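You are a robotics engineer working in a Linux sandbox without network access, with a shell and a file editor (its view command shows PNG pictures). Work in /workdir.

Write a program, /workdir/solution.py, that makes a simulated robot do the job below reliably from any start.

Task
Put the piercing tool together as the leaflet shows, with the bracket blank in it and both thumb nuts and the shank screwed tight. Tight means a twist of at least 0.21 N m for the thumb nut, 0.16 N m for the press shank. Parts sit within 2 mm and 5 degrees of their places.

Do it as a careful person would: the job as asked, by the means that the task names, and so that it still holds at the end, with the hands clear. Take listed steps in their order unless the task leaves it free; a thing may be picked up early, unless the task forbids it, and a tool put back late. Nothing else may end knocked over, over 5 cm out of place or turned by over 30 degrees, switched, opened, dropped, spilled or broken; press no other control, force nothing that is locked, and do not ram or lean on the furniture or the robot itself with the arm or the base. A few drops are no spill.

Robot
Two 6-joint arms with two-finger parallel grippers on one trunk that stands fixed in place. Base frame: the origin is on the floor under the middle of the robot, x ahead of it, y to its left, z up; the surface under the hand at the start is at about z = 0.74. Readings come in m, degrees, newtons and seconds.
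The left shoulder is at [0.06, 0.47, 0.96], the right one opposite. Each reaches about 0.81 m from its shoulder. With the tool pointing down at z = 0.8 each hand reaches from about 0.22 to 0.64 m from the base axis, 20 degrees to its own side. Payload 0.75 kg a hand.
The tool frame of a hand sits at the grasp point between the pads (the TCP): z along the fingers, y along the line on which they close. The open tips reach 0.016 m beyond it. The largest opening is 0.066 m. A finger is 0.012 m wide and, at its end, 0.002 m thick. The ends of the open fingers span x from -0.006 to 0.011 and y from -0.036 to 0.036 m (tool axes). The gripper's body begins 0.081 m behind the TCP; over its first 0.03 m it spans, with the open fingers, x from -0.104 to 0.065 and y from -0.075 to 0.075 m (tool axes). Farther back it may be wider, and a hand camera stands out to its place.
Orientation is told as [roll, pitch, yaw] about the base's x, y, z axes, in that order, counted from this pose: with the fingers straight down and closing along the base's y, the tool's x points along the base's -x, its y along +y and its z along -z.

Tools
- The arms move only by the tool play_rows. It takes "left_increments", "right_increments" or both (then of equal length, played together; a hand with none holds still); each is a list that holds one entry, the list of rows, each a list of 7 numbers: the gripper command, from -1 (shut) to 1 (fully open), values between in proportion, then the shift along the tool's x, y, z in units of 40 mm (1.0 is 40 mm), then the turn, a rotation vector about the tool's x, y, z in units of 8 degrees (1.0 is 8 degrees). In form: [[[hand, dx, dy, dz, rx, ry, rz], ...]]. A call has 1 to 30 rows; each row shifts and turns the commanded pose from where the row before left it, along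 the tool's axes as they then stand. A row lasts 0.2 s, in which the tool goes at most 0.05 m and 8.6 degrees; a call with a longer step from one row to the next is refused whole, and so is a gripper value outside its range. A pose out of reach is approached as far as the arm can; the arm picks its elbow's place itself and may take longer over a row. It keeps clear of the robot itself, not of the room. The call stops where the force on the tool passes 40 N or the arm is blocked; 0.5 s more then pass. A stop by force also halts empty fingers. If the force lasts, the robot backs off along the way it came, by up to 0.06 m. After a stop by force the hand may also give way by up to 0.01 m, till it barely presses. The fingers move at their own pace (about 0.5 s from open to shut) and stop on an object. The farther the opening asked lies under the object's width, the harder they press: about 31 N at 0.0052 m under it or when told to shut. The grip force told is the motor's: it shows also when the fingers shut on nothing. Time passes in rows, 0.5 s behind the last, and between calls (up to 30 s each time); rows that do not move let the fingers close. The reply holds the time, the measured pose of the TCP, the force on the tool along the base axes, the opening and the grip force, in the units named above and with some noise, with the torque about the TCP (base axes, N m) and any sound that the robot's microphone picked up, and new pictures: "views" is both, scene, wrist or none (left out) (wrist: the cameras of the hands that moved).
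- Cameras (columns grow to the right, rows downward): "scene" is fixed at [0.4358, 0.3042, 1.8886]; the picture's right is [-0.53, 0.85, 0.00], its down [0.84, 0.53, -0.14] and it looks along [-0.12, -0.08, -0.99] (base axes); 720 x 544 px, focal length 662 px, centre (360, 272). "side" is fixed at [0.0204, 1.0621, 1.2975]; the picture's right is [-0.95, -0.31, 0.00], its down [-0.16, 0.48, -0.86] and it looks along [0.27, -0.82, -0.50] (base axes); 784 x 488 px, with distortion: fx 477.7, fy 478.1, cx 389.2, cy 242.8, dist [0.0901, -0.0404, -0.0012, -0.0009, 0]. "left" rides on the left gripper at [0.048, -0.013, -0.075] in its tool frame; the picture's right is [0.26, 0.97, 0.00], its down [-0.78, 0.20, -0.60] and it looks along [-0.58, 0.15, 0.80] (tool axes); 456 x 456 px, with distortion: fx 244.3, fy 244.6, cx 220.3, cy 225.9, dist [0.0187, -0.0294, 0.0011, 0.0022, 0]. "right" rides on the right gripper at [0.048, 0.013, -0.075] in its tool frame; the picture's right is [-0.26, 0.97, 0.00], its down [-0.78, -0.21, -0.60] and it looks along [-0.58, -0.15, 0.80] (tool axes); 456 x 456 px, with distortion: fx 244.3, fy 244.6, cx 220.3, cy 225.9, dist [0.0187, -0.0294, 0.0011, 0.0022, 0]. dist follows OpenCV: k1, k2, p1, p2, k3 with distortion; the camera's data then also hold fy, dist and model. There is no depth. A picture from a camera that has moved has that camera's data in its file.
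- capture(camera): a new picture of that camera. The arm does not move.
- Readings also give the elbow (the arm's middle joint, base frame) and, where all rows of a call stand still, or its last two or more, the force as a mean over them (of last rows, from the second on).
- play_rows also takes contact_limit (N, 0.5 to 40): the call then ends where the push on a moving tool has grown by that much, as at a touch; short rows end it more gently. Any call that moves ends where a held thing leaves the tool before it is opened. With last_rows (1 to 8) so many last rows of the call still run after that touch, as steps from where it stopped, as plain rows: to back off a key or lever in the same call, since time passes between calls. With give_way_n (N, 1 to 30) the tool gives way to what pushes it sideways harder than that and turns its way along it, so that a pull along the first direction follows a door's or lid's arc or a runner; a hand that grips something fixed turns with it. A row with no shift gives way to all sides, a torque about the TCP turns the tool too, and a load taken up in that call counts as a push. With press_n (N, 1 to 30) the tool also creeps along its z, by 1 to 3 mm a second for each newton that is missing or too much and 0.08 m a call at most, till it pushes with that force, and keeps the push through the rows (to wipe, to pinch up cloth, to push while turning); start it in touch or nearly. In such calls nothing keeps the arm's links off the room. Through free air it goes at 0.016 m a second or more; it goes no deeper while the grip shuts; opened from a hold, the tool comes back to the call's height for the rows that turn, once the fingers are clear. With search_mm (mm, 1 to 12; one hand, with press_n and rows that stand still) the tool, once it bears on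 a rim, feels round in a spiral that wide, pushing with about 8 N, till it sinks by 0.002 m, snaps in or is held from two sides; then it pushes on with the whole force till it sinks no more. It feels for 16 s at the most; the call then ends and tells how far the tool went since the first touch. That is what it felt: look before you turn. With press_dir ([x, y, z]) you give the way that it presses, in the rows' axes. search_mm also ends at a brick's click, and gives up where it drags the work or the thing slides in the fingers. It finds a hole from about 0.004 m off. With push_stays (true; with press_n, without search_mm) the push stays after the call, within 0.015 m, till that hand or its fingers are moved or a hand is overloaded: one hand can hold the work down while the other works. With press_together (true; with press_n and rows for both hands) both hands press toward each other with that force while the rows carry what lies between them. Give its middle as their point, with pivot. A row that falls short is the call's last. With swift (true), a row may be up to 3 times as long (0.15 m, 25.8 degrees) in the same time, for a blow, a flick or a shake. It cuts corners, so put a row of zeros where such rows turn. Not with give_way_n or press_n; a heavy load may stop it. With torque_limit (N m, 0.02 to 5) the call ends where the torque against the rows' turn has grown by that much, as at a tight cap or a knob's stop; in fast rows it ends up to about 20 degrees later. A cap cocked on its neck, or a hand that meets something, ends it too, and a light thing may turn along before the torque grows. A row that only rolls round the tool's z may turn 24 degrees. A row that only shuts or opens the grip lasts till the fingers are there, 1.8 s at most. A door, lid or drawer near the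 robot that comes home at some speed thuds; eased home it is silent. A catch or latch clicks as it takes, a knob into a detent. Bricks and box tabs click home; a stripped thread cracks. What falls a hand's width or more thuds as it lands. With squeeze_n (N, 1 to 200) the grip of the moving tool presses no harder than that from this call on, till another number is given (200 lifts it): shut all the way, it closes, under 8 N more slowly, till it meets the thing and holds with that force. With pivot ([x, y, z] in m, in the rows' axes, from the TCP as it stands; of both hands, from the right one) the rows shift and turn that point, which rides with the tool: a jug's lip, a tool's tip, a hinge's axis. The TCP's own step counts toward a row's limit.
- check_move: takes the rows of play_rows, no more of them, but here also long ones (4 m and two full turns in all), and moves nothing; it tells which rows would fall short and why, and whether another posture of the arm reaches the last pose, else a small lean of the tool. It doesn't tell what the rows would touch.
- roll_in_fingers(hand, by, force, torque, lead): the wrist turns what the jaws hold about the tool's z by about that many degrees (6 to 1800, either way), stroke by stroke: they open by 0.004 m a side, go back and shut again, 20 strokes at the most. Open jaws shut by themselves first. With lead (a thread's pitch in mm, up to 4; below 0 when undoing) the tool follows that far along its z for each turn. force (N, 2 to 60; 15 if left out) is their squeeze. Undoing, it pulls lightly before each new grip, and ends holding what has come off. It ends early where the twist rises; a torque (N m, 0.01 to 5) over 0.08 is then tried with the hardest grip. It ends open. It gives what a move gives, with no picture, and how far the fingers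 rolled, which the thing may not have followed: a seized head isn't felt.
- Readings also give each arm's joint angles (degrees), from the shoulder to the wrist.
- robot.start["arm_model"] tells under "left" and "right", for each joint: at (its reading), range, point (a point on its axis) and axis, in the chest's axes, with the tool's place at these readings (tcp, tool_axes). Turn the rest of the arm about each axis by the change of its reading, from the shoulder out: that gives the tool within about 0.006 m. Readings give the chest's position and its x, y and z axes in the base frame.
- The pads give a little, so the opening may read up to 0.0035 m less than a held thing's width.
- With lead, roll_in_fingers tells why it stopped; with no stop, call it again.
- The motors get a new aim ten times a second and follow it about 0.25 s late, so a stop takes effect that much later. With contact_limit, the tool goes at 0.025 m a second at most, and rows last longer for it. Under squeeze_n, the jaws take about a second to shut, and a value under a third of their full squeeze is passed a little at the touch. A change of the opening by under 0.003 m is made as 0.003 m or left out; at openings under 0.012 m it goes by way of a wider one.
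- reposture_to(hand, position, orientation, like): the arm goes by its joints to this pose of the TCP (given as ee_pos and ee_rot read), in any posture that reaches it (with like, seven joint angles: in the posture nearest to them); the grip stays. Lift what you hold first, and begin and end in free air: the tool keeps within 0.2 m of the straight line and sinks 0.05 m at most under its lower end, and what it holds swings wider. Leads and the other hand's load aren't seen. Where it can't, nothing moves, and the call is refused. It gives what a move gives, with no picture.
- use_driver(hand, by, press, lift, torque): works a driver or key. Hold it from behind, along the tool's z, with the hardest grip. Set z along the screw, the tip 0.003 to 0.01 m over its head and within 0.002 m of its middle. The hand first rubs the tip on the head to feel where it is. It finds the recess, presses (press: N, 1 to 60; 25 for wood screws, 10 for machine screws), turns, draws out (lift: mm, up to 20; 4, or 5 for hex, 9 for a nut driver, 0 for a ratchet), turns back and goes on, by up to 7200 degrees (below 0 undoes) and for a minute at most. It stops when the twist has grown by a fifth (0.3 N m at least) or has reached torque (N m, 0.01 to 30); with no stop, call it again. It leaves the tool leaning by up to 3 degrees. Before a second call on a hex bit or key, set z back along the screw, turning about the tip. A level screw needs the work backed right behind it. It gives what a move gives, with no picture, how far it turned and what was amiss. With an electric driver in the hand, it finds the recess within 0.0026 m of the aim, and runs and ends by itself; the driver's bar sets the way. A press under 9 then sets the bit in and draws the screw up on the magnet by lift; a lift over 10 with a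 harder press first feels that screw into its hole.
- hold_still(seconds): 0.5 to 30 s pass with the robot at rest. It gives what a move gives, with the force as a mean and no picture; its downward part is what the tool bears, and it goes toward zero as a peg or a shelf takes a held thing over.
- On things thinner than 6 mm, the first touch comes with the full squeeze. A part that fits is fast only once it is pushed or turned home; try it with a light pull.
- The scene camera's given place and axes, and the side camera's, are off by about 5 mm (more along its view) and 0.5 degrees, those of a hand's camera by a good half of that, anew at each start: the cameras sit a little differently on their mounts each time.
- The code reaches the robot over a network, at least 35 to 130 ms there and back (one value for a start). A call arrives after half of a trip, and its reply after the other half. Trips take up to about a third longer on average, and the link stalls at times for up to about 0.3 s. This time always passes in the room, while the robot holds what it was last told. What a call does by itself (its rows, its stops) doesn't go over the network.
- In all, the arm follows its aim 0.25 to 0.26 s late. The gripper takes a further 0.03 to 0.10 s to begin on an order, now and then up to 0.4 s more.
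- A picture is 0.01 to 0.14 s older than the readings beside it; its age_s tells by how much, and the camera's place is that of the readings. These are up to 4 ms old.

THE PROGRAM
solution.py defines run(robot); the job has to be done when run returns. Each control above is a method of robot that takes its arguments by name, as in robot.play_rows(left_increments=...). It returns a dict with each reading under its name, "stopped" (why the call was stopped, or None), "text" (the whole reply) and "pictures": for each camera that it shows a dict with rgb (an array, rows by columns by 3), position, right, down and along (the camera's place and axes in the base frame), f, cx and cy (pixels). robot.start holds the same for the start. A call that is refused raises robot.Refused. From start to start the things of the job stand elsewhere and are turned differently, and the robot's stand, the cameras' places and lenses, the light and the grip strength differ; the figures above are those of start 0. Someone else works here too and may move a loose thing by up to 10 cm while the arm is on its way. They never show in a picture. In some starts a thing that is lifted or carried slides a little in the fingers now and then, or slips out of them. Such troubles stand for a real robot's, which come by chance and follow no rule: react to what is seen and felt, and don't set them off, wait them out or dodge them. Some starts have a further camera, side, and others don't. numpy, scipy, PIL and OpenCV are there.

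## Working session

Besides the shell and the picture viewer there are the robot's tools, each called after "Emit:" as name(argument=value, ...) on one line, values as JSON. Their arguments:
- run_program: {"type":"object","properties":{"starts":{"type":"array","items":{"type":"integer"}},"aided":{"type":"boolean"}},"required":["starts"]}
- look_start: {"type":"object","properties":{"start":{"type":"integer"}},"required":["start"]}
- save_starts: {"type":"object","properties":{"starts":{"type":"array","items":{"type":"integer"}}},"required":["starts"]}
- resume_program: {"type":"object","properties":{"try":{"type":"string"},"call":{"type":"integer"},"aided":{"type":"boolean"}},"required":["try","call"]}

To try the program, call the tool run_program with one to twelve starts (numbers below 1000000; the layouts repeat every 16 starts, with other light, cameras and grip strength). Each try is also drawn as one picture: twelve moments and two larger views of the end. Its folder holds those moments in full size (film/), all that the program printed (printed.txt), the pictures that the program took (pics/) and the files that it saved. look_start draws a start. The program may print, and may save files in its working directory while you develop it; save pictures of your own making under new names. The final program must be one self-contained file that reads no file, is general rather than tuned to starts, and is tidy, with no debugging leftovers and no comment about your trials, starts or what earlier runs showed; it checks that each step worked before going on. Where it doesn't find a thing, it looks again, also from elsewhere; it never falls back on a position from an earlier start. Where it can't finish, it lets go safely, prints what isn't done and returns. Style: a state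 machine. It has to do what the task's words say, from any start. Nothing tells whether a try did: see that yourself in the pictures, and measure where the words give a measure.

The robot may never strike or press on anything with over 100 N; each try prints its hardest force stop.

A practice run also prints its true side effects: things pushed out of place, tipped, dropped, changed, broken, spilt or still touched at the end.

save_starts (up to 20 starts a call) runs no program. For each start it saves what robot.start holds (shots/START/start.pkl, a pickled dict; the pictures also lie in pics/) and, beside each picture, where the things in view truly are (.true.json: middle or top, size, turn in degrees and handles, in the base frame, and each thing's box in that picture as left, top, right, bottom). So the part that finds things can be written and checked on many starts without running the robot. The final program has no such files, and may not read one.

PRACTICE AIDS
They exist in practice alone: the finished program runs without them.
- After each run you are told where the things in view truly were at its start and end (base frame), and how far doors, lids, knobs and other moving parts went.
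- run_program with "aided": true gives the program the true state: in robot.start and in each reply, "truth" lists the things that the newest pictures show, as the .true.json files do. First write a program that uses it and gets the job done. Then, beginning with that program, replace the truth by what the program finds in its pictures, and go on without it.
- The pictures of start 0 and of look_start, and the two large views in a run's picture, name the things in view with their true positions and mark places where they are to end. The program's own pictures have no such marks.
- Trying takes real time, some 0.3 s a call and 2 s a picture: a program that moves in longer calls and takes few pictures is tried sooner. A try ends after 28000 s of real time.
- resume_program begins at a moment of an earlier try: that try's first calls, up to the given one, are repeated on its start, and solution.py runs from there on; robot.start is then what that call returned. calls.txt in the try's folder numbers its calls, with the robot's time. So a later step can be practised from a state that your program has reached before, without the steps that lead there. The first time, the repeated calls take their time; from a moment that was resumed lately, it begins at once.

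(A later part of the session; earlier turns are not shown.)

```bash
cd /workdir && cat src/s80_job.py
```

```text
# ------------------------------------------------------------------ the job

PLATE_PLAY = spread_of(np.array([0.25, 0.25, 0]), np.array([0, 0, 0.2]))
SLIP = spread_of(np.array([2.5, 0.1, 3]), np.array([0.5, 7, 0.5]))
STIFF, TWIST_MARGIN = 0.15, 0.075  # N m: more than a free thread reads; the wrist's friction and the reading's noise
MOST_TRIES, MOST_MISSES, MOST_STROKES, MOST_STIFF_STROKES, MOST_EARLY_CARRIES = 14, 12, 80, 12, 10


class Job:
    """The state machine: each state is a method that returns the next state, or None at the end."""

    def __init__(self, robot):
        self.bench = Bench(robot)
        self.steps = list(STEPS)
        self.ready = self.giving_up = False
        self.leg = self.spin = self.shift = self.angle = None
        self.early_carries = 0
        self.begin_step()

    def begin_step(self):
        self.tries = self.searches = self.strokes = self.stiff_strokes = self.pulls = 0
        self.failures, self.misses = [], []
        self.placed = None

    def advance(self, state):
        try:
            return state()
        except (Trouble, self.bench.robot.Refused) as trouble:
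            print("Trouble:", trouble)
            self.tries += 1
            if state in (self.pick, self.take, self.slide, self.set_down):
                self.failures.append(self.leg.tool)
            return self.recover if self.tries < MOST_TRIES + 4 else self.report

    # ---- looking around

    def clear_view(self, outward=90 * DEG):
        for hand in self.bench.hands:
            park(self.bench, hand, outward)
        return self.bench.look_from_above()

    def look_at(self, hand, point, distance, shunned=(), slant=0.0):
        """Takes the hand's camera to a view of the point, the other hand out of the way; None if it cannot get there."""
        T = viewpoint(self.bench, hand, point, distance, shunned, slant)
        if T is None:
            return None
        for other in self.bench.hands:
            if other is not hand:
                park(self.bench, other)
        travel(self.bench, hand, T)
        return self.bench.look(hand)

    def sweep(self, distance, sought=None):
        """Looks with the hands' cameras at the parts of the table that count as unseen, till the sought kind turns up."""
        bench, tried, close = self.bench, np.zeros(MAP_SIZE, bool), distance < 0.3
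        for _ in range(14):
            unseen = bench.unseen & ~tried & (cv2.dilate(bench.top.astype(np.uint8), disc(30 * MM)) > 0)
            for kind, margin in ((BASE, 10 * MM), (LEAFLET, 15 * MM)):
                if bench.first(kind):
                    unseen &= ~footprint(bench.first(kind), margin if close else 45 * MM)
            unseen = cv2.morphologyEx(unseen.astype(np.uint8), cv2.MORPH_OPEN, disc(10 * MM))
            area = unseen * cv2.GaussianBlur(unseen.astype(np.float32), (0, 0), 30) * (2 * np.pi * (30 * CELL) ** 2)
            if area.max() < (0.0002 if close else 0.002) or (sought and any(thing.kind is sought for thing in bench.things if thing.parent is bench.room)):
                break
            point = MAP_POINTS[np.unravel_index(area.argmax(), MAP_SIZE)].astype(float)
            tried |= np.linalg.norm(MAP_POINTS - point, axis=2) < 60 * MM
            view = self.look_at(bench.hands[0 if point[1] > 0 else 1], point, distance)
            if view:
                if bench.first(BASE):
                    view.observe(bench.first(BASE))
                bench.survey(view)

    def find_base(self):
        """Finds the base and the leaflet: from above, with the arms in one stance after another, else with the hands' cameras."""
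        bench = self.bench
        for outward in (90 * DEG, 20 * DEG, 55 * DEG):
            view = self.clear_view(outward)
            bench.start_afresh()
            bench.survey(view)
            if bench.first(BASE):
                break
        for kind in (LEAFLET, BASE):
            if not bench.first(kind):
                bench.unseen = WORK_AREA.copy()
                self.sweep((0.4, 0.33, 0.46)[self.tries % 3], kind)
        if not bench.first(BASE):
            raise Trouble("the base is not in sight")
        return self.calibrate

    def calibrate(self):
        """Learns the errors of the arms and their cameras from several sights of the base."""
        bench, base = self.bench, self.bench.first(BASE)
        for hand in reversed(bench.hands):
            poses, sights = [], 0
            for distance in (0.3, 0.26, 0.22, 0.28, 0.24):
                view = sights < 3 and self.look_at(hand, base.middle, distance + 0.015 * (self.tries % 3), poses)
                if view:
                    poses.append(hand.pose)
                    view.observe_fingers()
                    if view.observe(base, least_share=PLAINLY_SEEN):
                        sights += 1
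                        if bench.first(LEAFLET):
                            view.observe(bench.first(LEAFLET))
            if sights < 2:
                raise Trouble("the " + hand.side + " camera does not see the base where it should")
        return self.take_stock

    def take_stock(self):
        bench = self.bench
        view = self.clear_view()
        view.observe(bench.first(BASE))
        bench.clear_map()
        bench.survey(view)
        self.sweep(0.3)
        if any(self.surplus(step.kind) < 0 for step in self.steps if step.kind not in TWINS):
            self.look_again([thing for thing in bench.loose() if self.surplus(thing.kind) > 0 and thing.kind.shape.radius < 40 * MM], 0.22)
        self.ready = True
        self.begin_step()
        return self.choose

    def surplus(self, kind):
        """How many more of the kind are thought to lie on the table than are still needed."""
        return sum(thing.kind is kind for thing in self.bench.loose()) - sum(step.kind is kind for step in self.steps)

    def look_again(self, doubtful, distance, sought=None):
        """Looks from near by at the doubtful things, and at whatever was odd or hidden."""
        bench = self.bench
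        odd = cv2.morphologyEx(bench.strange.astype(np.uint8), cv2.MORPH_OPEN, disc(2 * MM))
        bench.unseen |= WORK_AREA & (cv2.dilate(odd, disc(25 * MM)) > 0)
        for thing in doubtful:
            bench.unseen |= footprint(thing, 25 * MM)
            bench.forget(thing)
        self.sweep(distance, sought)

    def search(self):
        """Looks for a missing part: first among the spare things, then among all that it may be taken for, then everywhere."""
        bench, kind = self.bench, self.steps[0].kind
        self.searches += 1
        if self.searches > 4:
            return self.give_up
        doubtful = [thing for thing in bench.loose() if not thing.examined and thing.kind.shape.radius < 2.5 * kind.shape.radius]
        spare = [thing for thing in doubtful if self.surplus(thing.kind) > 0]
        for thing in spare:
            if TWINS.get(thing.kind) is kind:
                thing.kind, thing.rest = kind, kind.rests[0]
                return self.choose
        if self.searches > 2:
            bench.unseen = WORK_AREA.copy()
        again = [thing for thing in bench.loose() if thing.kind is kind or thing in (spare if self.searches == 1 else doubtful)]
        self.look_again(again, (0.22, 0.2, 0.29, 0.24)[self.searches - 1], kind)
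        return self.choose

    # ---- getting a part

    def choose(self):
        if not self.steps:
            return self.finish
        bench, step = self.bench, self.steps[0]
        if self.tries >= MOST_TRIES:
            return self.give_up
        bench.survey(self.clear_view())
        self.leg = self.early_leg()
        if self.leg:
            self.early_carries += 1
            return self.pick
        self.tries += 1
        legs = [Planner(bench, thing, step, self.failures).first_leg() for thing in bench.loose() if thing.kind is step.kind]
        self.leg = min(filter(None, legs), key=lambda leg: leg.cost, default=None)
        return self.pick if self.leg else self.search

    def early_leg(self):
        """A carry that takes a later step's part out of a place where the growing tool would bar the way to it."""
        for thing in self.bench.loose() if self.early_carries < MOST_EARLY_CARRIES else []:
            due = next((k for k, step in enumerate(self.steps) if step.kind is thing.kind), 0)
            leg = due and Planner(self.bench, thing, self.steps[due], self.failures, self.steps[:due]).early_leg()
            if leg:
                return leg
        return None

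    def pick(self):
        bench, leg = self.bench, self.leg
        hand, thing, grip = leg.hand, leg.thing, leg.grip
        expected, kind = leg.tool, thing.kind
        hand.set_opening(WIDEST)
        travel(bench, hand, raised(expected, LOOK_RISE))
        view = bench.look(hand)
        view.observe(bench.first(BASE))
        if not bench.examine(view, thing):
            self.failures.append(expected)
            bench.forget(thing)
            bench.survey(view)
            return self.choose
        for other in bench.loose():
            if other is not thing and length(other.middle - thing.middle) < other.kind.shape.radius + 90 * MM:
                view.observe(other)
        if (thing.kind is not kind or length(between(expected, leg.tool)[3:]) > 30 * DEG
                or np.isinf(Planner(bench, thing, self.steps[0]).table_costs(hand.side, leg.tool[None], grip)[0])):
            return self.choose
        hand.set_opening(grip.to_take + 3 * MM * bool(leg.skew))
        above = raised(leg.tool, 20 * MM)
        glide(hand, above)
        if not settle(hand, above, 2 * MM) and miss(hand, above)[2] < -2.5 * MM:
            return self.let_be
        return self.slide if isinstance(grip, Press) else self.take

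    def take(self):
        hand, thing, grip = self.leg.hand, self.leg.thing, self.leg.grip
        if lower(hand, self.leg.tool, 10 * MM, 5) < 3 * MM and self.bench.look(hand).observe(thing):
            settle(hand, raised(self.leg.tool, -0.5 * MM), 1.2 * MM, 1.2 * MM)
            hand.set_opening(0)
            if hand.grips(grip.width):
                self.take_into_hand()
                return self.drag if grip is thing.kind.ends else self.lift
            hand.set_opening(grip.to_take + 3 * MM * bool(self.leg.skew))
        return self.let_be

    def let_be(self):
        """Draws back from a part that the fingers did not get round."""
        hand, thing = self.leg.hand, self.leg.thing
        self.failures.append(self.leg.tool)
        hand.bias = np.zeros(6)
        glide(hand, raised(hand.pose, LOOK_RISE))
        thing.lay(self.bench.room, thing.rest, thing.place, 4, 5)
        return self.choose

    def slide(self):
        """Presses the fingertips on a part that no grip can get at, and slides it into the open."""
        bench, leg = self.bench, self.leg
        hand, thing = leg.hand, leg.thing
        bench.look(hand).observe(thing)
        settle(hand, raised(leg.tool, 5 * MM), 0.8 * MM, 2 * MM)
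        way = way_into_the_open(bench, hand, thing)
        lower(hand, raised(leg.tool, -9 * MM), 3 * MM, 3)
        pressing = raised(hand.pose, -4 * hand.softness())
        hand.follow([hand.reading_at(shifted(pressing, share * way)) for share in np.linspace(0, 1, 8)], 3 * MM)
        hand.bias = np.zeros(6)
        glide(hand, raised(hand.pose, LOOK_RISE))
        hand.set_opening(WIDEST)
        bench.forget(thing)
        bench.survey(bench.look(hand))
        return self.choose

    def take_into_hand(self):
        """The fingers have shut: they have centred the part and laid it square to themselves."""
        leg = self.leg
        hand, thing, spot = leg.hand, leg.thing, carry(leg.grasp, leg.grip.pad)
        local = thing.seen_from(hand)[0] @ leg.spin
        R = rot_exp(np.cross(local[:3, :3] @ leg.grasp[:3, 1], [0, 1, 0])) @ local[:3, :3]
        local = pose(R, carry(local, spot) * [1, 0, 1] - R @ spot)
        thing.put(hand, local, carried_spread(lever(local[:3, 3] - leg.grip.pad), spread_of(np.array([0.6, 0.3, 0.6]), np.array([1, 2, 1]))))
        hand.hold(thing)

    def watch_held(self, view):
        """Sees how the part now sits in the fingers."""
        thing = view.hand.held
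        pivot = lever(thing.local[:3, 3] - self.leg.grip.pad)
        thing.loosen(carried_spread(pivot, spread_of(0.05, 0.15)))
        return any(view.observe(thing, carried_spread(pivot, scale * SLIP)) for scale in (1, 6))

    def drag(self):
        hand, thing = self.leg.hand, self.leg.thing
        drag_nearer(self.bench, hand, shoulder_load(hand.joints, hand.payload) - 1.5)
        thing.lay(self.bench.room, thing.rest, thing.place, 4, 5)
        self.let_go(35 * MM)
        return self.choose

    def lift(self):
        hand = self.leg.hand
        for limit in (LIFTING_LIMIT, LIFTING_LIMIT - 0.6, LIFTING_LIMIT - 1.2):
            if shoulder_load(hand.joints, hand.payload) > limit:
                drag_nearer(self.bench, hand, limit - 0.2)
            start = hand.pose
            glide(hand, raised(start, 16 * MM), 5 * MM)
            if hand.pose[2, 3] - start[2, 3] > 7 * MM:
                break
            hand.bias = np.zeros(6)
            glide(hand, start)
        else:
            raise Trouble("the " + hand.held.kind.name + " does not come off the table")
        if not self.watch_held(self.bench.look(hand)):
            raise Trouble("the " + hand.held.kind.name + " is not seen in the fingers")
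        return self.set_down if self.leg.stop else self.bring

    def let_go(self, rise):
        hand = self.leg.hand
        hand.set_opening(self.leg.grip.to_let_go)
        hand.hold(None)
        hand.rest()
        glide(hand, raised(hand.pose, rise), 8 * MM)

    def set_down(self):
        bench, leg = self.bench, self.leg
        hand, thing = leg.hand, leg.thing
        planner = Planner(bench, thing, self.steps[0])
        if np.isinf(planner.stop_pose(leg, leg.stop)[0]):
            leg.stop = planner.way_out(leg)
        goal = planner.stop_pose(leg, leg.stop)[1]

        def over_table(height):
            T = goal @ leg.hold
            return raised(T, TABLE + height - carry(T @ thing.local, thing.kind.shape.corners)[:, 2].min())

        travel(bench, hand, over_table(15 * MM))
        view = bench.look(hand)
        view.observe(bench.first(BASE))
        self.watch_held(view)
        glide(hand, over_table(6 * MM))
        lower(hand, raised(goal @ leg.hold, -6 * MM), 4 * MM, thing.kind.weight + 3)
        thing.lay(bench.room, leg.stop[0], leg.stop[0].place_of(hand.pose @ inverse(leg.hold)), *((4, 5) if leg.pivoted else (1.5, 2)))
        self.let_go(35 * MM)
        return self.give_up if self.giving_up else self.choose

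    # ---- fitting it

    @property
    def seat(self):
        return self.bench.seat_of(self.steps[0])

    def tool_over_seat(self, height):
        return raised(self.seat @ self.spin, height) @ inverse(self.leg.thing.local)

    def watch_tool(self, view):
        """Sees where the base and the larger parts on it are from here; the plates have some play."""
        base = self.bench.first(BASE)
        view.observe(base)
        for thing in self.bench.things:
            if thing.parent is base and thing is not self.placed and thing.kind in (DIE_PLATE, PUNCH_PLATE, TOP_PLATE, NUT):
                thing.loosen(PLATE_PLAY * (thing.kind is not NUT))
                view.observe(thing)

    def bring(self):
        bench, hand, thing, step = self.bench, self.leg.hand, self.leg.thing, self.steps[0]
        costs = Planner(bench, thing, step).seat_costs(hand.side, self.leg.grip, inverse(thing.local)[None], -1 * MM)[0]
        if np.isinf(costs.min()):
            raise Trouble("the " + thing.kind.name + " cannot be brought to its seat as it is held")
        self.spin, self.misses = spins(thing.kind, True)[costs.argmin()], []
        travel(bench, hand, shifted(self.tool_over_seat(step.entry + HOVER), step.outside * self.seat[:3, 0]))
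        return self.line_up

    def line_up(self):
        hand, step = self.leg.hand, self.steps[0]
        if len(self.misses) >= MOST_MISSES:
            raise Trouble("the " + step.name + " does not go in")
        self.shift, sights = likeliest_hole(self.misses), 0
        for _ in range(3):
            view = self.bench.look(hand)
            self.watch_tool(view)
            sights += self.watch_held(view)
            if self.leg.pivoted:
                raise Trouble("the " + step.kind.name + " has turned in the fingers")
            goal = shifted(self.tool_over_seat(step.entry + 3 * MM), self.shift)
            near = length(miss(hand, goal)[:2]) < 2.5 * MM and length(miss(hand, goal)) < 5 * MM
            settle(hand, goal, 0.5 * MM, 2 * MM)
            if near and sights:
                break
        if not sights:
            raise Trouble("the " + step.kind.name + " is not seen in the fingers")
        return self.insert

    def insert(self):
        """Lowers the part into its guide, and sees that it went in rather than gave way in the fingers."""
        hand, thing, step = self.leg.hand, self.leg.thing, self.steps[0]
        depth, before = min(5 * MM, step.entry - step.drop), thing.local
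        left = lower(hand, shifted(self.tool_over_seat(step.entry - depth), self.shift), 3 * MM, thing.kind.weight + 4)
        self.watch_held(self.bench.look(hand))
        corners = thing.kind.shape.corners
        given = (carry(hand.pose @ thing.local, corners) - carry(hand.pose @ before, corners))[:, 2].max()
        if step.torque:
            return self.start_thread
        return self.back_off if left + max(given - 1.5 * MM, 0) >= 2 * MM or self.leg.pivoted else self.push_home

    def push_home(self):
        hand, weight, drop = self.leg.hand, self.leg.thing.kind.weight, self.steps[0].drop
        if lower(hand, self.tool_over_seat(drop + 2 * MM), 10 * MM, weight + 8) >= 2 * MM:
            return self.back_off
        left = lower(hand, self.tool_over_seat(drop or -5 * MM), 3.5 * MM, weight + 3)
        return self.release if left < (2 if drop else 7) * MM else self.back_off

    def back_off(self):
        hand, step = self.leg.hand, self.steps[0]
        landed = -miss(hand, self.tool_over_seat(step.entry))
        if abs(landed[2]) < 3 * MM:
            self.bench.note_touch(self.leg.thing, self.bench.fitted(step.host), landed[2] + 0.5 * MM)
        self.misses.append(landed)
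        glide(hand, raised(hand.pose, max(0, -landed[2]) + 5 * MM), 6 * MM)
        return self.line_up

    def leave_on_seat(self, height, off=np.zeros(6)):
        base, self.placed = self.bench.first(BASE), self.leg.thing
        spread = spread_of(np.array([0.6, 0.6, 0.15 + height / MM]), np.array([0.1, 0.1, 0.4]))
        self.placed.put(base, inverse(base.pose) @ raised(nudged(self.seat, off), height), spread)
        self.leg.hand.hold(None)

    def release(self):
        self.leave_on_seat(0)
        self.let_go(self.steps[0].entry + HOVER)
        return self.check

    # ---- screwing it down

    def tool_on_screw(self, angle):
        """The tool's pose on the part, turned clockwise about the screw's axis."""
        return raised(self.seat @ self.spin @ pose(rot_z(-angle)), 3.5 * MM) @ self.leg.grasp

    def swing_to(self, angle):
        """Turns the hand about the screw: by the wrist alone if the tool is upright, else with the whole arm."""
        hand, start, self.angle = self.leg.hand, self.angle, angle
        if tilt_of(self.leg.grasp) < 1 * DEG:
            return hand.roll(angle - start)
        angles = np.linspace(start, angle, int(abs(angle - start) / (8 * DEG)) + 2)
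        path, bias = np.array([hand.reading_at(self.tool_on_screw(angle)) for angle in angles]), hand.bias
        stopped = hand.follow(path[1:] + (hand.joints - path[0]) * (hand.grip < -0.9))
        hand.bias = bias
        return stopped

    def start_thread(self):
        """Turns the part onto its thread and tries it with a light pull, before the fingers let go of it."""
        hand, thing = self.leg.hand, self.leg.thing
        lower(hand, self.tool_over_seat(0), 3 * MM, thing.kind.weight + 3)
        landed = -miss(hand, self.tool_over_seat(self.steps[0].entry))
        self.angle = self.pulls = self.stiff_strokes = 0
        self.swing_to(min(120 * DEG, room_to_turn(self.bench, hand, self.tool_on_screw, thing)[1]))
        if comes_up(hand, 3):
            self.misses.append(landed)
            glide(hand, raised(hand.pose, max(0, -landed[2]) + 3 * MM), 6 * MM)
            return self.line_up
        self.leave_on_seat(4 * MM)
        return self.turn

    def turn(self):
        """One stroke, in bits that get short as the twist rises; it ends before slipping fingers can creep off the part."""
        hand, grip = self.leg.hand, self.leg.grip
        needed = self.steps[0].torque + TWIST_MARGIN + 0.1 * np.sin(tilt_of(hand.pose))
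        start, end, peak = self.angle, room_to_turn(self.bench, hand, self.tool_on_screw, self.placed)[1], 0.0
        while self.angle < end - 1 * DEG and peak < needed and hand.grips(grip.width + 1 * MM):
            if self.swing_to(min(end, self.angle + (8 if peak > STIFF or self.stiff_strokes else 20) * DEG)):
                break
            if hand.twist > STIFF:
                peak = max(peak, hand.twist - 0.07)
                hand.rest(3)
                peak = max(peak, hand.twist)
            if peak > STIFF:
                end = min(end, self.angle + 40 * DEG)
            elif self.angle - start > 45 * DEG:
                self.pulls = self.stiff_strokes = 0
        self.strokes += 1
        self.stiff_strokes += peak > STIFF
        self.pulls += peak >= needed
        done = self.pulls >= 2 or self.stiff_strokes >= MOST_STIFF_STROKES or self.strokes % MOST_STROKES == 0
        slipped_off = hand.opening < grip.width - 6 * MM
        if not slipped_off:
            hand.set_opening(grip.to_take)
        if done or slipped_off:
            self.leave_screw()
            return self.check if done else self.return_to_screw
        return self.regrip

    def leave_screw(self):
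        glide(self.leg.hand, raised(self.leg.hand.pose, 30 * MM), 8 * MM)

    def regrip(self):
        hand, grip = self.leg.hand, self.leg.grip
        start, end = room_to_turn(self.bench, hand, self.tool_on_screw, self.placed)
        hand.relax()
        if self.swing_to(max(start, end - 90 * DEG) if self.stiff_strokes else start):
            raise Trouble("the hand does not turn back")
        self.watch_tool(self.bench.look(hand))
        goal = self.tool_on_screw(self.angle)
        if length(miss(hand, goal)) < 9 * MM:
            settle(hand, goal, (1.2 if self.stiff_strokes else 1.8) * MM, 2.2 * MM, 8)
            hand.set_opening(0)
            if hand.grips(grip.width):
                hand.relax()
                return self.turn
            hand.set_opening(grip.to_take)
        raise Trouble("the fingers miss the " + self.placed.kind.name)

    def reach_round_placed(self, height, opening):
        """Brings the open fingers down round the part, which sits that high over its seat; returns the way left."""
        hand, step = self.leg.hand, self.steps[0]

        def tool(rise):
            return raised(self.seat @ self.spin, height + rise) @ self.leg.grasp

        hand.set_opening(opening)
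        travel(self.bench, hand, shifted(tool(30 * MM), step.outside * self.seat[:3, 0]))
        self.watch_tool(self.bench.look(hand))
        settle(hand, tool(30 * MM if step.torque else 14 * MM), 1.5 * MM, 3 * MM)
        return lower(hand, tool(0), 10 * MM if step.torque else 5 * MM, 5)

    def return_to_screw(self):
        self.angle = 0
        if self.reach_round_placed(3.5 * MM, self.leg.grip.to_take) > 4 * MM:
            raise Trouble("the fingers land on the " + self.placed.kind.name)
        return self.regrip

    # ---- checking, recovering and ending

    def check(self):
        """Measures how the part sits; looks again from other sides before it calls that wrong."""
        bench, hand, thing, step = self.bench, self.leg.hand, self.placed, self.steps[0]
        poses, off = [], None
        for spread in (spread_of(np.array([1.2, 1.2, 2]), 2), spread_of(np.array([2, 2, 5]), 5), spread_of(np.array([4, 4, 9]), 8)):
            view = self.look_at(hand, thing.middle, 0.12 + 0.6 * thing.kind.shape.radius, poses, 45 * DEG)
            if view:
                poses.append(hand.pose)
                self.watch_tool(view)
                if view.observe(thing, spread):
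                    off = between(self.seat, thing.pose)
                    if length(off[:2]) < 2 * MM and -2.8 * MM < off[2] < 2.2 * MM and tilt_of(thing.pose) < 4 * DEG:
                        if step.torque and self.pulls < 2:
                            break
                        self.leave_on_seat(0, off * [1, 1, 0, 0, 0, not thing.kind.round])
                        self.steps.pop(0)
                        self.begin_step()
                        return self.choose
        self.tries += 1
        if self.tries > MOST_TRIES:
            return self.give_up
        if off is not None and step.torque and length(off[:2]) < 2.5 * MM:
            self.pulls, self.stiff_strokes = min(self.pulls, 1), min(self.stiff_strokes, 1)
            return self.return_to_screw
        if off is not None and length(off[:2]) > 15 * MM:
            return self.lose_placed
        return self.take_back

    def take_back(self):
        """Takes a part that sits wrong, or is not seen, off its seat; if the fingers find nothing there, it has fallen."""
        hand, thing, grip, step = self.leg.hand, self.placed, self.leg.grip, self.steps[0]
        height = np.clip(between(self.seat, thing.pose)[2], step.drop, step.entry)
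        self.reach_round_placed(height, min(grip.to_take + 4 * MM, WIDEST))
        hand.set_opening(max(grip.width - 8 * MM, 0))
        if hand.opening < grip.width - 4.5 * MM:
            self.let_go(step.entry + HOVER)
            return self.lose_placed
        thing.put(hand, inverse(self.leg.grasp), carried_spread(lever(inverse(self.leg.grasp)[:3, 3] - grip.pad), SLIP))
        hand.hold(thing)
        self.placed = None
        if not comes_up(hand, 4):
            return self.release
        glide(hand, raised(hand.pose, step.entry - height + HOVER), 5 * MM)
        self.watch_held(self.bench.look(hand))
        self.leg.stop = Planner(self.bench, thing, step, self.failures).way_out(self.leg)
        return self.set_down

    def lose_placed(self):
        self.bench.forget(self.placed)
        self.placed = None
        return self.choose

    def recover(self):
        """Gets the hands into free air, and a part that is still held back onto the table."""
        bench = self.bench
        for hand in bench.hands:
            hand.rest()
            thing = hand.held
            if thing and hand.opening < self.leg.grip.width - 5 * MM:
                if self.leg.stop is None and length((thing.pose - self.seat)[:2, 3]) < 8 * MM:
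                    self.leave_on_seat(0)
                else:
                    bench.forget(thing)
                    hand.hold(None)
            if not hand.held and hand.grip < 0 and self.leg:
                hand.set_opening(self.leg.grip.to_let_go)
            hand.bias = np.zeros(6)
            if not any(Route(bench, hand).rise() for _ in range(2)) and hand.held:
                return self.leave_here
            if hand.held:
                self.leg.stop = Planner(bench, thing, self.steps[0], self.failures).way_out(self.leg)
                return self.set_down
        if self.giving_up or self.tries > MOST_TRIES:
            return self.give_up
        return self.check if self.placed else self.choose if self.ready else self.find_base

    def leave_here(self):
        """Lowers a part that the arm cannot raise till it rests, and lets go of it."""
        hand, thing = self.leg.hand, self.leg.thing
        height = carry(thing.pose, thing.kind.shape.corners)[:, 2].min() - TABLE
        hand.bias = np.zeros(6)
        lower(hand, raised(hand.pose, -height - 5 * MM), 6 * MM, thing.kind.weight + 3)
        if length((thing.pose - self.seat)[:2, 3]) < 15 * MM:
            return self.release
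        thing.lay(self.bench.room, thing.rest, thing.place, 6, 8)
        self.let_go(35 * MM)
        return self.give_up if self.giving_up else self.choose

    def give_up(self):
        self.giving_up = True
        return self.recover if any(hand.held for hand in self.bench.hands) else self.finish

    def finish(self):
        for hand in self.bench.hands:
            park(self.bench, hand)
        return self.report

    def report(self):
        if self.steps:
            print("Not done:", ", ".join(step.name for step in self.steps))
        else:
            print("The piercing tool is together, with the nuts and the shank tight.")


def footprint(thing, margin):
    mask = np.zeros(MAP_SIZE, np.uint8)
    fill_hull(mask, (carry(thing.pose, thing.kind.shape.corners)[:, :2] - MAP_CORNER) / CELL)
    return cv2.dilate(mask, disc(margin)) > 0


def run(robot):
    job = Job(robot)
    state = job.find_base
    while state:
        state = job.advance(state)
```

```bash
cd /workdir && cat src/s25_parts.py src/s27_kinds.py src/s60_bench.py
```

```text
# ------------------------------------------------------------------ the things of the job (mm)

POST_X, PUNCH_X = 84.0, 41.2


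def base_shape():
    shape = Shape(3).box(-109.75, 109.75, -44.85, 44.85, 1.3, 17.5)
    for end in (1, -1):
        x = end * POST_X
        shape.cone(17.5, 6, 97.9, 6, x, rims=(False, False)).cone(97.9, 6, 101.1, 3.95, x, rims=(False, False))
        shape.cone(101.1, 3.95, 113.7, 3.95, x, rims=(False, False)).cone(113.7, 3.95, 115.7, 2.95, x, rims=(False, True))
        shape.circle(end * PUNCH_X, 0, 18, 3.8)
        shape.box(end * 109.75, end * 131.6, -11.8, 11.8, 1.3, 6.45).cone(6.45, 4.3, 8.9, 4.3, end * 122, rims=(False, True))
        shape.prism(rectangle(end * 64.9, end * 70, -14, 14, 18), rectangle(end * 66.35, end * 70, -14, 14, 24.75))
        for side in (1, -1):
            shape.prism(rectangle(end * 34, end * 58, side * 23, side * 30, 18),
                        rectangle(end * 34, end * 58, side * 24.35, side * 30, 24.75))
    return shape


def die_plate_shape():
    shape = Shape(2).box(-63.75, 63.75, -21.7, 21.7, 0, 12.2).box(-31.3, 31.3, -9, 9, 12.2, 30.2)
    shape.prism(rectangle(-31.3, 31.3, -9, 9, 30.2), rectangle(-29.35, 29.35, -9, 9, 33.15))
    for end in (1, -1):
        shape.circle(end * PUNCH_X, 0, 12.2, 8.6)
        for side in (1, -1):
            shape.prism(rectangle(end * 17, end * 28, side * 6.35, side * 9, 33.15),
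                        rectangle(end * 17, end * 28, side * 8, side * 9, 37.95))
    return shape


def blank_shape():
    def sheet(corners, thickness):
        shape.solid(np.vstack([corners, np.array(corners) - thickness]))

    shape, top, foot = Shape(1.5), 21.0, 1.8
    strip, tab = rectangle(-33, 33, -5.7, 5.7, top), rectangle(4, 12, 5.7, 10.3, top)
    sheet(strip, [0, 0, 1])
    sheet(tab, [0, 0, 1])
    sheet([(x, 10.3, z) for x in (4, 12) for z in (12, top)], [0, 1, 0])
    shape.loop(strip).line(tab[2], tab[3])
    for x in (4, 12):
        shape.line((x, 5.7, top), (x, 10.3, top)).line((x, 10.3, top), (x, 10.3, 12))
    for end in (1, -1):
        sheet([(end * 33.2, y, z) for y in (-5.7, 5.7) for z in (0, top)], [end, 0, 0])
        sheet(rectangle(end * 33, end * 44, -7.5, 7.5, foot), [0, 0, foot])
        sheet(rectangle(end * 42.8, end * 52.3, -16, 16, foot), [0, 0, foot])
        for side in (1, -1):
            ear = np.array([(52.9, 8), (52.9, 14.45), (50.9, 16.45), (44.4, 16.45), (42.4, 14.45), (42.4, 9)]) * [end, side]
            for a, b in zip(ear, ear[1:]):
                shape.line((*a, foot), (*b, foot))
            shape.line((end * 33, side * 5.7, top), (end * 33.8, side * 5.7, foot))
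            shape.line((end * 35, side * 7.7, foot), (end * 40, side * 7.7, foot))
            shape.circle(end * 47.8, side * 11.6, foot, 1.93)
    return shape


def plate_shape(half_width, height, holes):
    shape = Shape(3).box(-99.8, 99.8, -half_width, half_width, 0, height)
    for x, radius in holes:
        shape.circle(x, 0, height, radius).circle(-x, 0, height, radius)
    return shape


def tube_shape(height, radius, bore):
    return Shape(1.2).cone(0, radius, height, radius).circle(0, 0, height, bore)


def punch_shape():
    shape = Shape(1, shading=0.6).cone(0, 2.2, 5, 2.2, rims=(True, False)).cone(5, 2.2, 9, 3.9, rims=(False, False))
    shape.cone(9, 3.9, 38, 3.9, rims=(False, False)).cone(38, 6.9, 47, 6.9, rims=(True, False))
    return shape.cone(47, 6.9, 48, 6.1, rims=(False, True))


def nut_shape():
    return Shape(1.2).cone(0, 7, 4.7, 7, rims=(True, False)).cone(4.7, 14.6, 14.6, 14.6).circle(0, 0, 0, 4.15).circle(0, 0, 14.6, 4.15)


def shank_shape():
    shape = Shape(1.5).cone(0, 13.2, 26, 13.2).cone(26, 10.1, 34, 10.1, rims=(False, False))
    return shape.cone(34, 13.2, 42.4, 13.2, rims=(True, False)).cone(42.4, 13.2, 44, 11.6, rims=(False, True))


def leaflet_shape():
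    board = np.array([(-210, -72, 1), (210, -72, 1), (210, 45, 287), (-210, 45, 287)], float)
    return Shape(8).loop(board).solid(np.vstack([board, board + [0, 4, 0]])).solid(
        [(x, y, z) for x in (-200, 200) for y, z in ((-66, 0), (72, 0), (10, 190))])


def finger_shape(opening):
    """Both fingers in the tool's frame."""
    shape = Shape(2)
    for side in (1, -1):
        y = opening / MM / 2
        tip = rectangle(-1.9, 8.4, side * y, side * (y + 0.1), 16.5)
        knuckle = rectangle(-20, 18, side * (y + 4.9), side * (y + 25.3), -35)
        for a, b in zip(tip, knuckle):
            shape.line(a, b)
        shape.line(tip[0], tip[1]).solid(np.vstack([tip, knuckle]))
        for x in (-10, 8.6):
            shape.line((1.9, side * (y + 1.7), -1.4), (x, side * (y + 4.9), -35))
        shape.solid(np.vstack([knuckle, rectangle(-26, 18, side * (y + 4), side * (y + 30), -70)]))
    return shape


class Rest:
    """A way of resting on the table: the thing's pose there, and the turn after which it looks the same.

    The odds weigh it when things are sought; the toll is what it costs to set the thing down that way.
    """

    def __init__(self, period, R=None, shift=(0, 0, 0), odds=1.0, toll=0.0):
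        self.period, self.odds, self.toll = period * DEG, odds, toll
        self.pose = pose(R, np.array(shift) * MM)

    def at(self, x, y, yaw):
        return pose(rot_z(yaw), (x, y, TABLE)) @ self.pose

    def place_of(self, T):
        spot = T @ inverse(self.pose)
        return spot[0, 3], spot[1, 3], np.arctan2(spot[1, 0], spot[0, 0])


def lying(height, radius, period=180, odds=0.8, toll=np.inf):
    return Rest(period, rot_y(90 * DEG), (-height / 2, 0, radius), odds, toll)


WIDEST, PAD_MIDDLE, PAD_HALF_WIDTH, TIPS = 66 * MM, 3.25 * MM, 5.15 * MM, 16.5 * MM
SLIGHT_LEANS = [0] + [way * lean for lean in (3, 6, 10, 15, 20, 26, 32, 38, 44) for way in (1, -1)]
ALL_LEANS = SLIGHT_LEANS + [way * lean for lean in (50, 56, 70, 80, 90, 100, 110) for way in (1, -1)]
SIDE_ON_LEANS = [lean for lean in ALL_LEANS if not -40 < lean < 60]  # the hand's camera sees a slender part from the side


class Grip:
    """How a part is held (mm): across y of one of the frames, so deep past the middle, the fingers nowhere below lowest.

    A grip that fits may take the part right to its seat.
    """

    def __init__(self, width, middle, depth, lowest, on_axis=False, leans=SLIGHT_LEANS, frames=(np.eye(4),), fits=True):
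        self.width, self.fits = width * MM, fits
        self.to_take, self.to_let_go = np.minimum(np.array([width + 9, max(width + 5, 23)]) * MM, WIDEST)
        self.pad = np.array([1.2 * MM if on_axis else PAD_MIDDLE, 0, TIPS - depth * MM])
        self.tools = np.array([frame @ self._tool(lean * DEG, middle * MM, lowest * MM) for frame in frames for lean in leans])

    def _tool(self, lean, middle, lowest):
        """The tool's pose when it leans so far about the line on which the fingers close."""
        R = rot_y(lean) @ TOOL_DOWN
        T = pose(R, middle * UP - R @ self.pad)
        tips = carry(T, [(PAD_MIDDLE + side * PAD_HALF_WIDTH, 0, TIPS) for side in (1, -1)])
        return raised(T, max(0.0, lowest - tips[:, 2].min()))


def frames_at(xs, yaws=(0,), rest=Rest(0)):
    """Frames for a grip: so far along x and so turned on the table, with the part at that rest."""
    return [inverse(rest.pose) @ pose(rot_z(yaw * DEG), (x * MM, 0, 0)) for x in xs for yaw in yaws]


class Press(Grip):
    """Nearly shut fingers on the top of a resting part, astride it where it lies on its round side."""

    def __init__(self, shape, rest):
        corners, lies = carry(rest.pose, shape.corners), abs(rest.pose[2, 2]) < 0.5
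        top = corners[:, 2].max()
        axis, radius = (corners[corners[:, 2] > top - 1 * MM, 0].mean(), 0, top / (1 + lies)), lies * top / 2 / MM
        frames = [inverse(rest.pose) @ pose(rot_z(yaw * DEG) @ rot_exp(np.array([roll * DEG, 0, 0])), axis)
                  for yaw in ((0, 180) if rest.period else (0,)) for roll in (0, 20, -20)]
        super().__init__(1.1 * radius, radius, 0, radius, leans=(0, 20, -20, 35, -35), frames=frames, fits=False)
        self.to_take = self.to_let_go = self.width


class Kind:
    """A kind of thing; least_share of its outline has to be seen, and its shape is right to within rough (mm).

    Its other grip is for awkward places; by its ends it can be drawn nearer.
    """

    def __init__(self, name, shape, colour, rests, grip=None, other_grip=None, ends=None, weight=0.0, least_share=0.5, rough=0.15):
        self.name, self.shape, self.colour, self.rests = name, shape, colour, rests
        self.grip, self.grips, self.ends = grip, [grip, other_grip] if other_grip else [grip], ends
        self.weight, self.least_share = weight, least_share
        self.roughness = spread_of(rough, min(2.0, 0.5 * rough * MM / shape.radius / DEG))
        self.period = rests[0].period
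        self.round = self.period == 0


LEAFLET = Kind("leaflet", leaflet_shape(), "steel", [Rest(360)], rough=5)
BASE = Kind("base", base_shape(), "steel", [Rest(180)], rough=0.2)
BLOCK = Kind("wooden block", Shape(2).box(-45, 45, -20, 20, 0, 28).circle(24, 0, 28, 4.25).circle(-24, 0, 28, 4.25),
             "orange", [Rest(180)], least_share=0.4, rough=0.6)
DIE_PLATE = Kind("die plate", die_plate_shape(), "steel", [Rest(180)], Grip(18, 22, 7, 14.5),
                 Grip(62.6, 26, 4, 19, leans=ALL_LEANS, frames=frames_at((0,), (-90, 90))), ends=Grip(43.6, 6.5, 4, 2, frames=frames_at((-52, 52))),
                 weight=7, rough=0.25)
BUSH = Kind("die bush", tube_shape(14, 7.88, 2.5), "steel", [Rest(0), lying(14, 8)], Grip(16, 10.5, 2.5, 7.7, leans=ALL_LEANS))
BLANK = Kind("bracket blank", blank_shape(), "steel", [Rest(360)], Grip(11.5, 20, 3.6, 16.3, frames=frames_at((-5,), (0, 180))),
             least_share=0.42, rough=0.2)
SPACER = Kind("brass spacer", tube_shape(20, 11, 6.5), "brass", [Rest(0), lying(20, 11)], Grip(22, 15, 4, 10, leans=ALL_LEANS))
SPRING = Kind("die spring", tube_shape(38, 11.5, 6.5), "red", [Rest(0), lying(38, 11.5)],
              Grip(23, 28, 7, 18, leans=ALL_LEANS), least_share=0.45, rough=0.3)
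PUNCH_PLATE = Kind("punch plate", plate_shape(19.85, 9.85, [(POST_X, 6.75), (PUNCH_X, 4.45)]), "steel", [Rest(180)],
                   Grip(40, 5.5, 4, 1.5), ends=Grip(40, 5.5, 4, 1.5, frames=frames_at((-88, -45, 45, 88))), weight=6.2, rough=0.25)
PUNCH_LYING, SHANK_LYING = Rest(360, rot_y(84 * DEG), (-24, 0, 3)), lying(44, 13.2, 360, odds=1, toll=0)
NUT_ON_RIM, NUT_UPTURNED = lying(14.6, 14.6, 360, toll=6), Rest(0, rot_y(180 * DEG), (0, 0, 14.6), odds=0, toll=np.inf)
PUNCH = Kind("piercing punch", punch_shape(), "steel", [Rest(0, odds=0, toll=np.inf), PUNCH_LYING], Grip(14, 43, 3, 37, leans=SIDE_ON_LEANS),
             Grip(48, 4.5, 4, 0.6, frames=frames_at((0,), (-90, 90), PUNCH_LYING), fits=False), least_share=0.33, rough=0.3)
TOP_PLATE = Kind("top plate", plate_shape(19.75, 15, [(POST_X, 6.65)]).cone(15, 4, 25, 4, rims=(False, True)), "steel", [Rest(180)],
                 Grip(40, 8, 6, 2), Grip(8, 20.5, 4, 16, leans=(-44, -32, -15, 15, 32, 44), frames=frames_at((0,), range(0, 180, 30)), fits=False),
                 weight=3.5, rough=0.25)
NUT = Kind("thumb nut", nut_shape(), "brass", [Rest(0), NUT_ON_RIM, NUT_UPTURNED], Grip(29.4, 9.5, 6, 3.5, on_axis=True),
           Grip(29.4, 5, 4.5, 0.8, leans=(-50, -44, -38, 38, 44, 50), frames=frames_at((0,), (0,), NUT_UPTURNED), fits=False), least_share=0.45)
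SHANK = Kind("press shank", shank_shape(), "steel", [Rest(0, odds=0.8), SHANK_LYING], Grip(26, 20, 8, 8, on_axis=True, leans=ALL_LEANS),
             Grip(44, 13, 6, 2, frames=frames_at((0,), (-90, 90), SHANK_LYING), fits=False), weight=1.6)
KINDS = [LEAFLET, BASE, BLOCK, DIE_PLATE, BUSH, BLANK, SPACER, SPRING, PUNCH_PLATE, PUNCH, TOP_PLATE, NUT, SHANK]
TWINS = {PUNCH_PLATE: TOP_PLATE, TOP_PLATE: PUNCH_PLATE}
LOOK_ALIKES = {PUNCH_PLATE.rests[0]: (TOP_PLATE, TOP_PLATE.rests[0]), TOP_PLATE.rests[0]: (PUNCH_PLATE, PUNCH_PLATE.rests[0]),
               NUT.rests[0]: (NUT, NUT_UPTURNED), NUT_UPTURNED: (NUT, NUT.rests[0]), PUNCH_LYING: (SHANK, SHANK_LYING)}
HOST_PLACES = {host: pose(p=z * MM * UP) for host, z in ((BASE, 0), (DIE_PLATE, 18), (PUNCH_PLATE, 76.4), (TOP_PLATE, 86))}


class Step:
    """A part's seat on a host that is there already (mm).

    Its guide takes it entry over the seat; from drop over the seat it is let go, or screwed down to the torque.
    It comes down so far outside the seat, where something stands close by on the inside.
    """

    def __init__(self, kind, host, x, z, entry, drop=0.0, torque=None, outside=0.0):
        self.kind, self.host, self.torque = kind, host, torque
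        self.seat = pose(p=np.array([x, 0, z]) * MM)
        self.place = HOST_PLACES[host] @ self.seat
        self.entry, self.drop, self.outside = entry * MM, drop * MM, np.sign(x) * outside * MM
        self.name = kind.name + ("" if x == 0 else " on the right" if x > 0 else " on the left")


def pair(kind, host, x, z, **options):
    return [Step(kind, host, end * x, z, **options) for end in (1, -1)]


STEPS = [Step(DIE_PLATE, BASE, 0, 18, entry=6.75),
         *pair(BUSH, DIE_PLATE, PUNCH_X, 0, entry=12.2, drop=6.5, outside=5),
         Step(BLANK, DIE_PLATE, 0, 14, entry=19.15, drop=4.2),
         *pair(SPACER, BASE, POST_X, 18, entry=97.7),
         *pair(SPRING, BASE, POST_X, 38, entry=77.7),
         Step(PUNCH_PLATE, BASE, 0, 76.4, entry=39.3),
         *pair(PUNCH, PUNCH_PLATE, PUNCH_X, -28, entry=38, drop=2.5),
         Step(TOP_PLATE, BASE, 0, 86, entry=29.7),
         *pair(NUT, BASE, POST_X, 101, entry=14.7, drop=8, torque=0.21),
         Step(SHANK, TOP_PLATE, 0, 15, entry=10.3, drop=7, torque=0.16)]


# ------------------------------------------------------------------ what is on the table

WALL = Shape(500).box(0, 100, -1500, 1500, 0, 1500)
PLAINLY_SEEN = 0.66  # of an outline
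WORK_AREA = ((MAP_POINTS[..., 0] > 0.19) & (MAP_POINTS[..., 0] < 0.74) & (MAP_POINTS[..., 1] > -0.44)
             & (MAP_POINTS[..., 1] < 0.72))


class Thing(Frame):
    def __init__(self, room, kind, rest, place, shift, turn):
        super().__init__(room, np.eye(4), np.zeros((6, 6)))
        self.kind = kind
        self.lay(room, rest, place, shift, turn)

    def lay(self, room, rest, place, shift, turn):
        """It rests on the table, within about shift (mm) and turn (degrees) of the place."""
        T = rest.at(*place)
        spread = spread_of(np.array([shift, shift, 0.15]), np.array([0.05, 0.05, turn if rest.period else 0]))
        self.put(room, T, carried_spread(lever(T[:3, 3] - [*place[:2], TABLE]), spread))
        self.rest, self.examined = rest, False

    @property
    def place(self):
        return self.rest.place_of(self.pose)

    @property
    def middle(self):
        return carry(self.pose, self.kind.shape.middle)

    def doubt(self, other):
        """The standard deviation of its position relative to another frame."""
        return np.sqrt(np.trace(carried_spread(self.seen_from(other)[1][:3], self.belief.spread)))


class View:
    """A picture with the camera that took it; it holds as long as that camera stays where it is."""

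    def __init__(self, bench, camera, picture):
        self.bench, self.belief, self.camera, self.picture = bench, bench.belief, camera, picture
        self.hand = camera.parent if isinstance(camera.parent, Hand) else None
        self.fingers = [(finger_shape(self.hand.opening), self.hand.pose, 1.5 * MM)] if self.hand else []

    def _hiding(self, bodies):
        def hidden(points):
            found = np.zeros(len(points), bool)
            for shape, T, margin in bodies:
                change = inverse(T) @ camera
                ahead = np.nonzero(~found)[0]
                found[ahead] = shape.hides(carry(change, points[ahead]), change[:3, 3], margin)
            return found

        camera = self.camera.pose
        return hidden

    def _in_front_of(self, thing):
        """The bodies that may hide a part of the thing."""
        eye, bodies = self.camera.pose[:3, 3], self.fingers + self.bench.robot_bodies(self.hand)
        ray = thing.middle - eye
        for other in self.bench.things:
            way = other.middle - eye
            apart = length(way - ray * np.clip(way @ ray / (ray @ ray), 0, 1))
            if other is not thing and apart < other.kind.shape.radius + thing.kind.shape.radius:
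                bodies.append((other.kind.shape, other.pose, -0.7 * MM))
        return bodies

    def fit(self, thing, jump=0, stand_in_for=None):
        """The thing's outline, sought as far away as it is in doubt or may have jumped (in its parent's axes)."""
        expected, rows = thing.seen_from(self.camera)
        turned = axes_change(self.camera.pose[:3, :3].T @ thing.parent.pose[:3, :3])
        spread = carried_spread(rows, self.belief.spread) + thing.kind.roughness
        wide = spread + carried_spread(turned, jump + np.zeros((6, 6)))
        outline = fit_outline(self.picture, thing.kind.shape, expected, wide, self._hiding(self._in_front_of(stand_in_for or thing)))
        if outline:
            outline.jumped = self._evidence(outline, wide) - self._evidence(outline, spread) > 4
        return outline

    @staticmethod
    def _evidence(outline, spread):
        mix = np.eye(6) + spread @ outline.information
        return 0.5 * (outline.pull @ np.linalg.solve(mix, spread @ outline.pull) - np.linalg.slogdet(mix)[1])

    def _accept(self, frame, outline, roughness):
        blur = np.linalg.inv(np.eye(6) + outline.information @ roughness)
        self.belief.update(frame.seen_from(self.camera)[1], blur @ outline.information, blur @ outline.pull)

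    def observe(self, thing, jump=0, least_share=0.0):
        """Improves the belief by this sight of the thing: True if it was seen, False if missed, None if out of view."""
        outline, least_share = self.fit(thing, jump), max(least_share, thing.kind.least_share)
        if outline is None:
            return None
        if outline.share < least_share:
            return False
        if outline.jumped:
            unmoved = self.fit(thing)
            if unmoved and unmoved.share >= least_share and unmoved.explained > outline.explained - 8:
                outline = unmoved
            else:
                thing.loosen(jump)
        self._accept(thing, outline, thing.kind.roughness)
        return True

    def observe_fingers(self):
        """Learns how the camera sits on the hand."""
        fingers, roughness = Frame(self.hand, np.eye(4), np.zeros((6, 6))), spread_of(0.15, 0.1)
        expected, rows = fingers.seen_from(self.camera)
        outline = fit_outline(self.picture, self.fingers[0][0], expected,
                              carried_spread(rows, self.belief.spread) + roughness, self._hiding([]))
        if outline and outline.share > 0.5:
            self._accept(fingers, outline, roughness)
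        self.belief.remove(fingers)


class Bench:
    """All that the program knows: the hands, the things and the bare parts of the table."""

    def __init__(self, robot):
        self.robot, self.belief = robot, Belief()
        self.room = Room(self.belief)
        self.hands = [Hand(robot, side, self.belief) for side in SIDES]
        self.scene_camera = Frame(self.room, Picture(robot.start["pictures"]["scene"]).told_pose, spread_of(6, 0.5))
        self.cameras = [(camera, camera.local, self.belief.spread_of(camera)) for camera in [self.scene_camera] + [hand.camera for hand in self.hands]]
        self.things = []
        self.clear_map()

    def clear_map(self):
        """Drops what was believed about the table's top and the loose things on it."""
        for thing in self.loose():
            self.forget(thing)
        self.top = np.zeros(MAP_SIZE, bool)
        self.unseen = WORK_AREA.copy()
        self.strange = np.zeros(MAP_SIZE, bool)

    def start_afresh(self):
        """Drops all that was believed about the things and about the errors of arms and cameras."""
        for thing in list(self.things):
            self.forget(thing)
        for hand in self.hands:
            hand.unlearn()
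        for camera, mount, spread in self.cameras:
            camera.put(camera.parent, mount, spread)
        self.clear_map()

    def first(self, kind):
        return next((thing for thing in self.things if thing.kind is kind), None)

    def fitted(self, kind):
        base = self.first(BASE)
        return base if kind is BASE else next(thing for thing in self.things if thing.kind is kind and thing.parent is base)

    def seat_of(self, step):
        base = self.first(BASE)
        host = next((thing for thing in self.things if thing.kind is step.host and thing.parent is base), None)
        return host.pose @ step.seat if host else base.pose @ step.place

    def loose(self):
        return [thing for thing in self.things if thing.parent is self.room and thing.kind not in (BASE, LEAFLET)]

    def forget(self, thing):
        self.things.remove(thing)
        self.belief.remove(thing)

    def robot_bodies(self, but=None):
        return [(TRUNK, np.eye(4), 8 * MM)] + [(arm_shape(hand.side, hand.true_joints), np.eye(4), 8 * MM)
                                               for hand in self.hands if hand is not but]

    def obstacles(self, but=None, steps=()):
        """What a hand has to keep clear of, now or when those steps are done too."""
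        widths = self.top.sum(1)
        far_edge = MAP_POINTS[widths > widths.max() / 3, 0, 0].max(initial=0.66) - 8 * MM
        bodies = [(TRUNK, np.eye(4), 0.0), (WALL, pose(p=(far_edge, 0, 0)), 0.0)]
        bodies += [(step.kind.shape, self.first(BASE).pose @ step.place, 0.0) for step in steps]
        for thing in self.things:
            if thing is not but and not isinstance(thing.parent, Hand):
                margin = 10 * MM if thing.kind is LEAFLET else 2 * MM if thing in self.loose() else 0.0
                bodies.append((thing.kind.shape, thing.pose, margin))
        return Obstacles(bodies)

    def note_touch(self, thing, host, gap):
        """The held thing is felt to rest on the host, though it was believed to be gap over it."""
        information = np.array([[1 / (0.5 * MM) ** 2]])
        self.belief.update(thing.seen_from(host)[1][2:3], information, -gap * information[0])

    def look(self, hand):
        return View(self, hand.camera, hand.capture())

    def look_from_above(self):
        return View(self, self.scene_camera, Picture(self.robot.capture(camera="scene")["pictures"]["scene"]))

    def survey(self, view):
        """Forgets the loose things that are seen to be gone and notes what else the view shows on the table."""
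        if not self.first(BASE):  # what was taken for loose things may be bits of it
            for thing in self.loose():
                self.forget(thing)
        loose = self.loose()
        screens = self.robot_bodies(view.hand) + [(shape, T, 12 * MM) for shape, T, _ in view.fingers]
        screens += [(thing.kind.shape, thing.pose, 14 * MM if thing.kind is LEAFLET else 4 * MM)
                    for thing in self.things if thing not in loose]
        table = TableView(view.picture, view.camera.pose, screens)
        free = table.known.copy()
        for thing in loose:
            shape, reach = thing.kind.shape, 4 * MM + 2 * thing.doubt(view.camera)
            if table.shows(shape, thing.pose) and table.bare(shape, thing.pose, reach):
                self.forget(thing)
            else:
                free &= ~table.silhouette(shape, thing.pose, reach)
        once = [kind for kind in (BASE, LEAFLET) if self.first(kind)]
        for find in table.search([kind for kind in KINDS if kind not in once], free):
            self._note(find, table, view)
            free &= ~table.silhouette(find.kind.shape, find.pose, 8 * MM)
        self.top |= table.top
        self.unseen &= ~table.in_sight
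        self.strange = np.where(table.known, free & (table.matter > 0.5), self.strange)

    def _note(self, find, table, view):
        kind, (x, y, yaw) = find.kind, find.place
        if kind in TWINS:
            kind = TOP_PLATE if table.lightness(kind.shape, find.pose) > 0.18 else PUNCH_PLATE
        if kind is BASE:
            yaw = wrapped(yaw + 90 * DEG, np.pi) - 90 * DEG
        turn = np.clip(2.5 * MM / kind.shape.radius / DEG, 2, 7)
        thing = Thing(self.room, kind, kind.rests[find.kind.rests.index(find.rest)], (x, y, yaw), 3.5, turn)
        self.things.append(thing)
        if kind in (BASE, LEAFLET):  # these are found while the cameras' errors are still unknown
            shift = np.hypot(8, thing.doubt(view.camera) / MM)
            thing.lay(self.room, thing.rest, thing.place, shift, shift / 6)
            if kind is BASE and not view.observe(thing, least_share=PLAINLY_SEEN):
                self.forget(thing)

    def examine(self, view, thing):
        """Tells a loose thing from its look-alike and its two ends apart; returns whether it was seen where expected."""
        x, y, yaw = thing.place
        alike = [(thing.kind, thing.rest)] + ([LOOK_ALIKES[thing.rest]] if thing.rest in LOOK_ALIKES else [])
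        guesses = [(kind, rest, yaw + turn) for kind, rest in alike for turn in ((0, np.pi) if rest.period > np.pi else (0,))]
        if len(guesses) > 1 and not thing.examined:
            merits = []
            for kind, rest, turned in guesses:
                rival = Thing(self.room, kind, rest, (x, y, turned), 4, 5)
                outline = view.fit(rival, stand_in_for=thing)
                merits.append(outline.merit if outline and (rest is thing.rest or outline.share > 0.55) else -1)
                self.belief.remove(rival)
            if np.argmax(merits) > 0:
                thing.kind, rest, yaw = guesses[np.argmax(merits)]
                thing.lay(self.room, rest, (x, y, yaw), 4, 5)
        thing.examined = bool(view.observe(thing, spread_of(np.array([4, 4, 0]), np.array([0, 0, 4 * (thing.rest.period > 0)]))))
        return thing.examined
```

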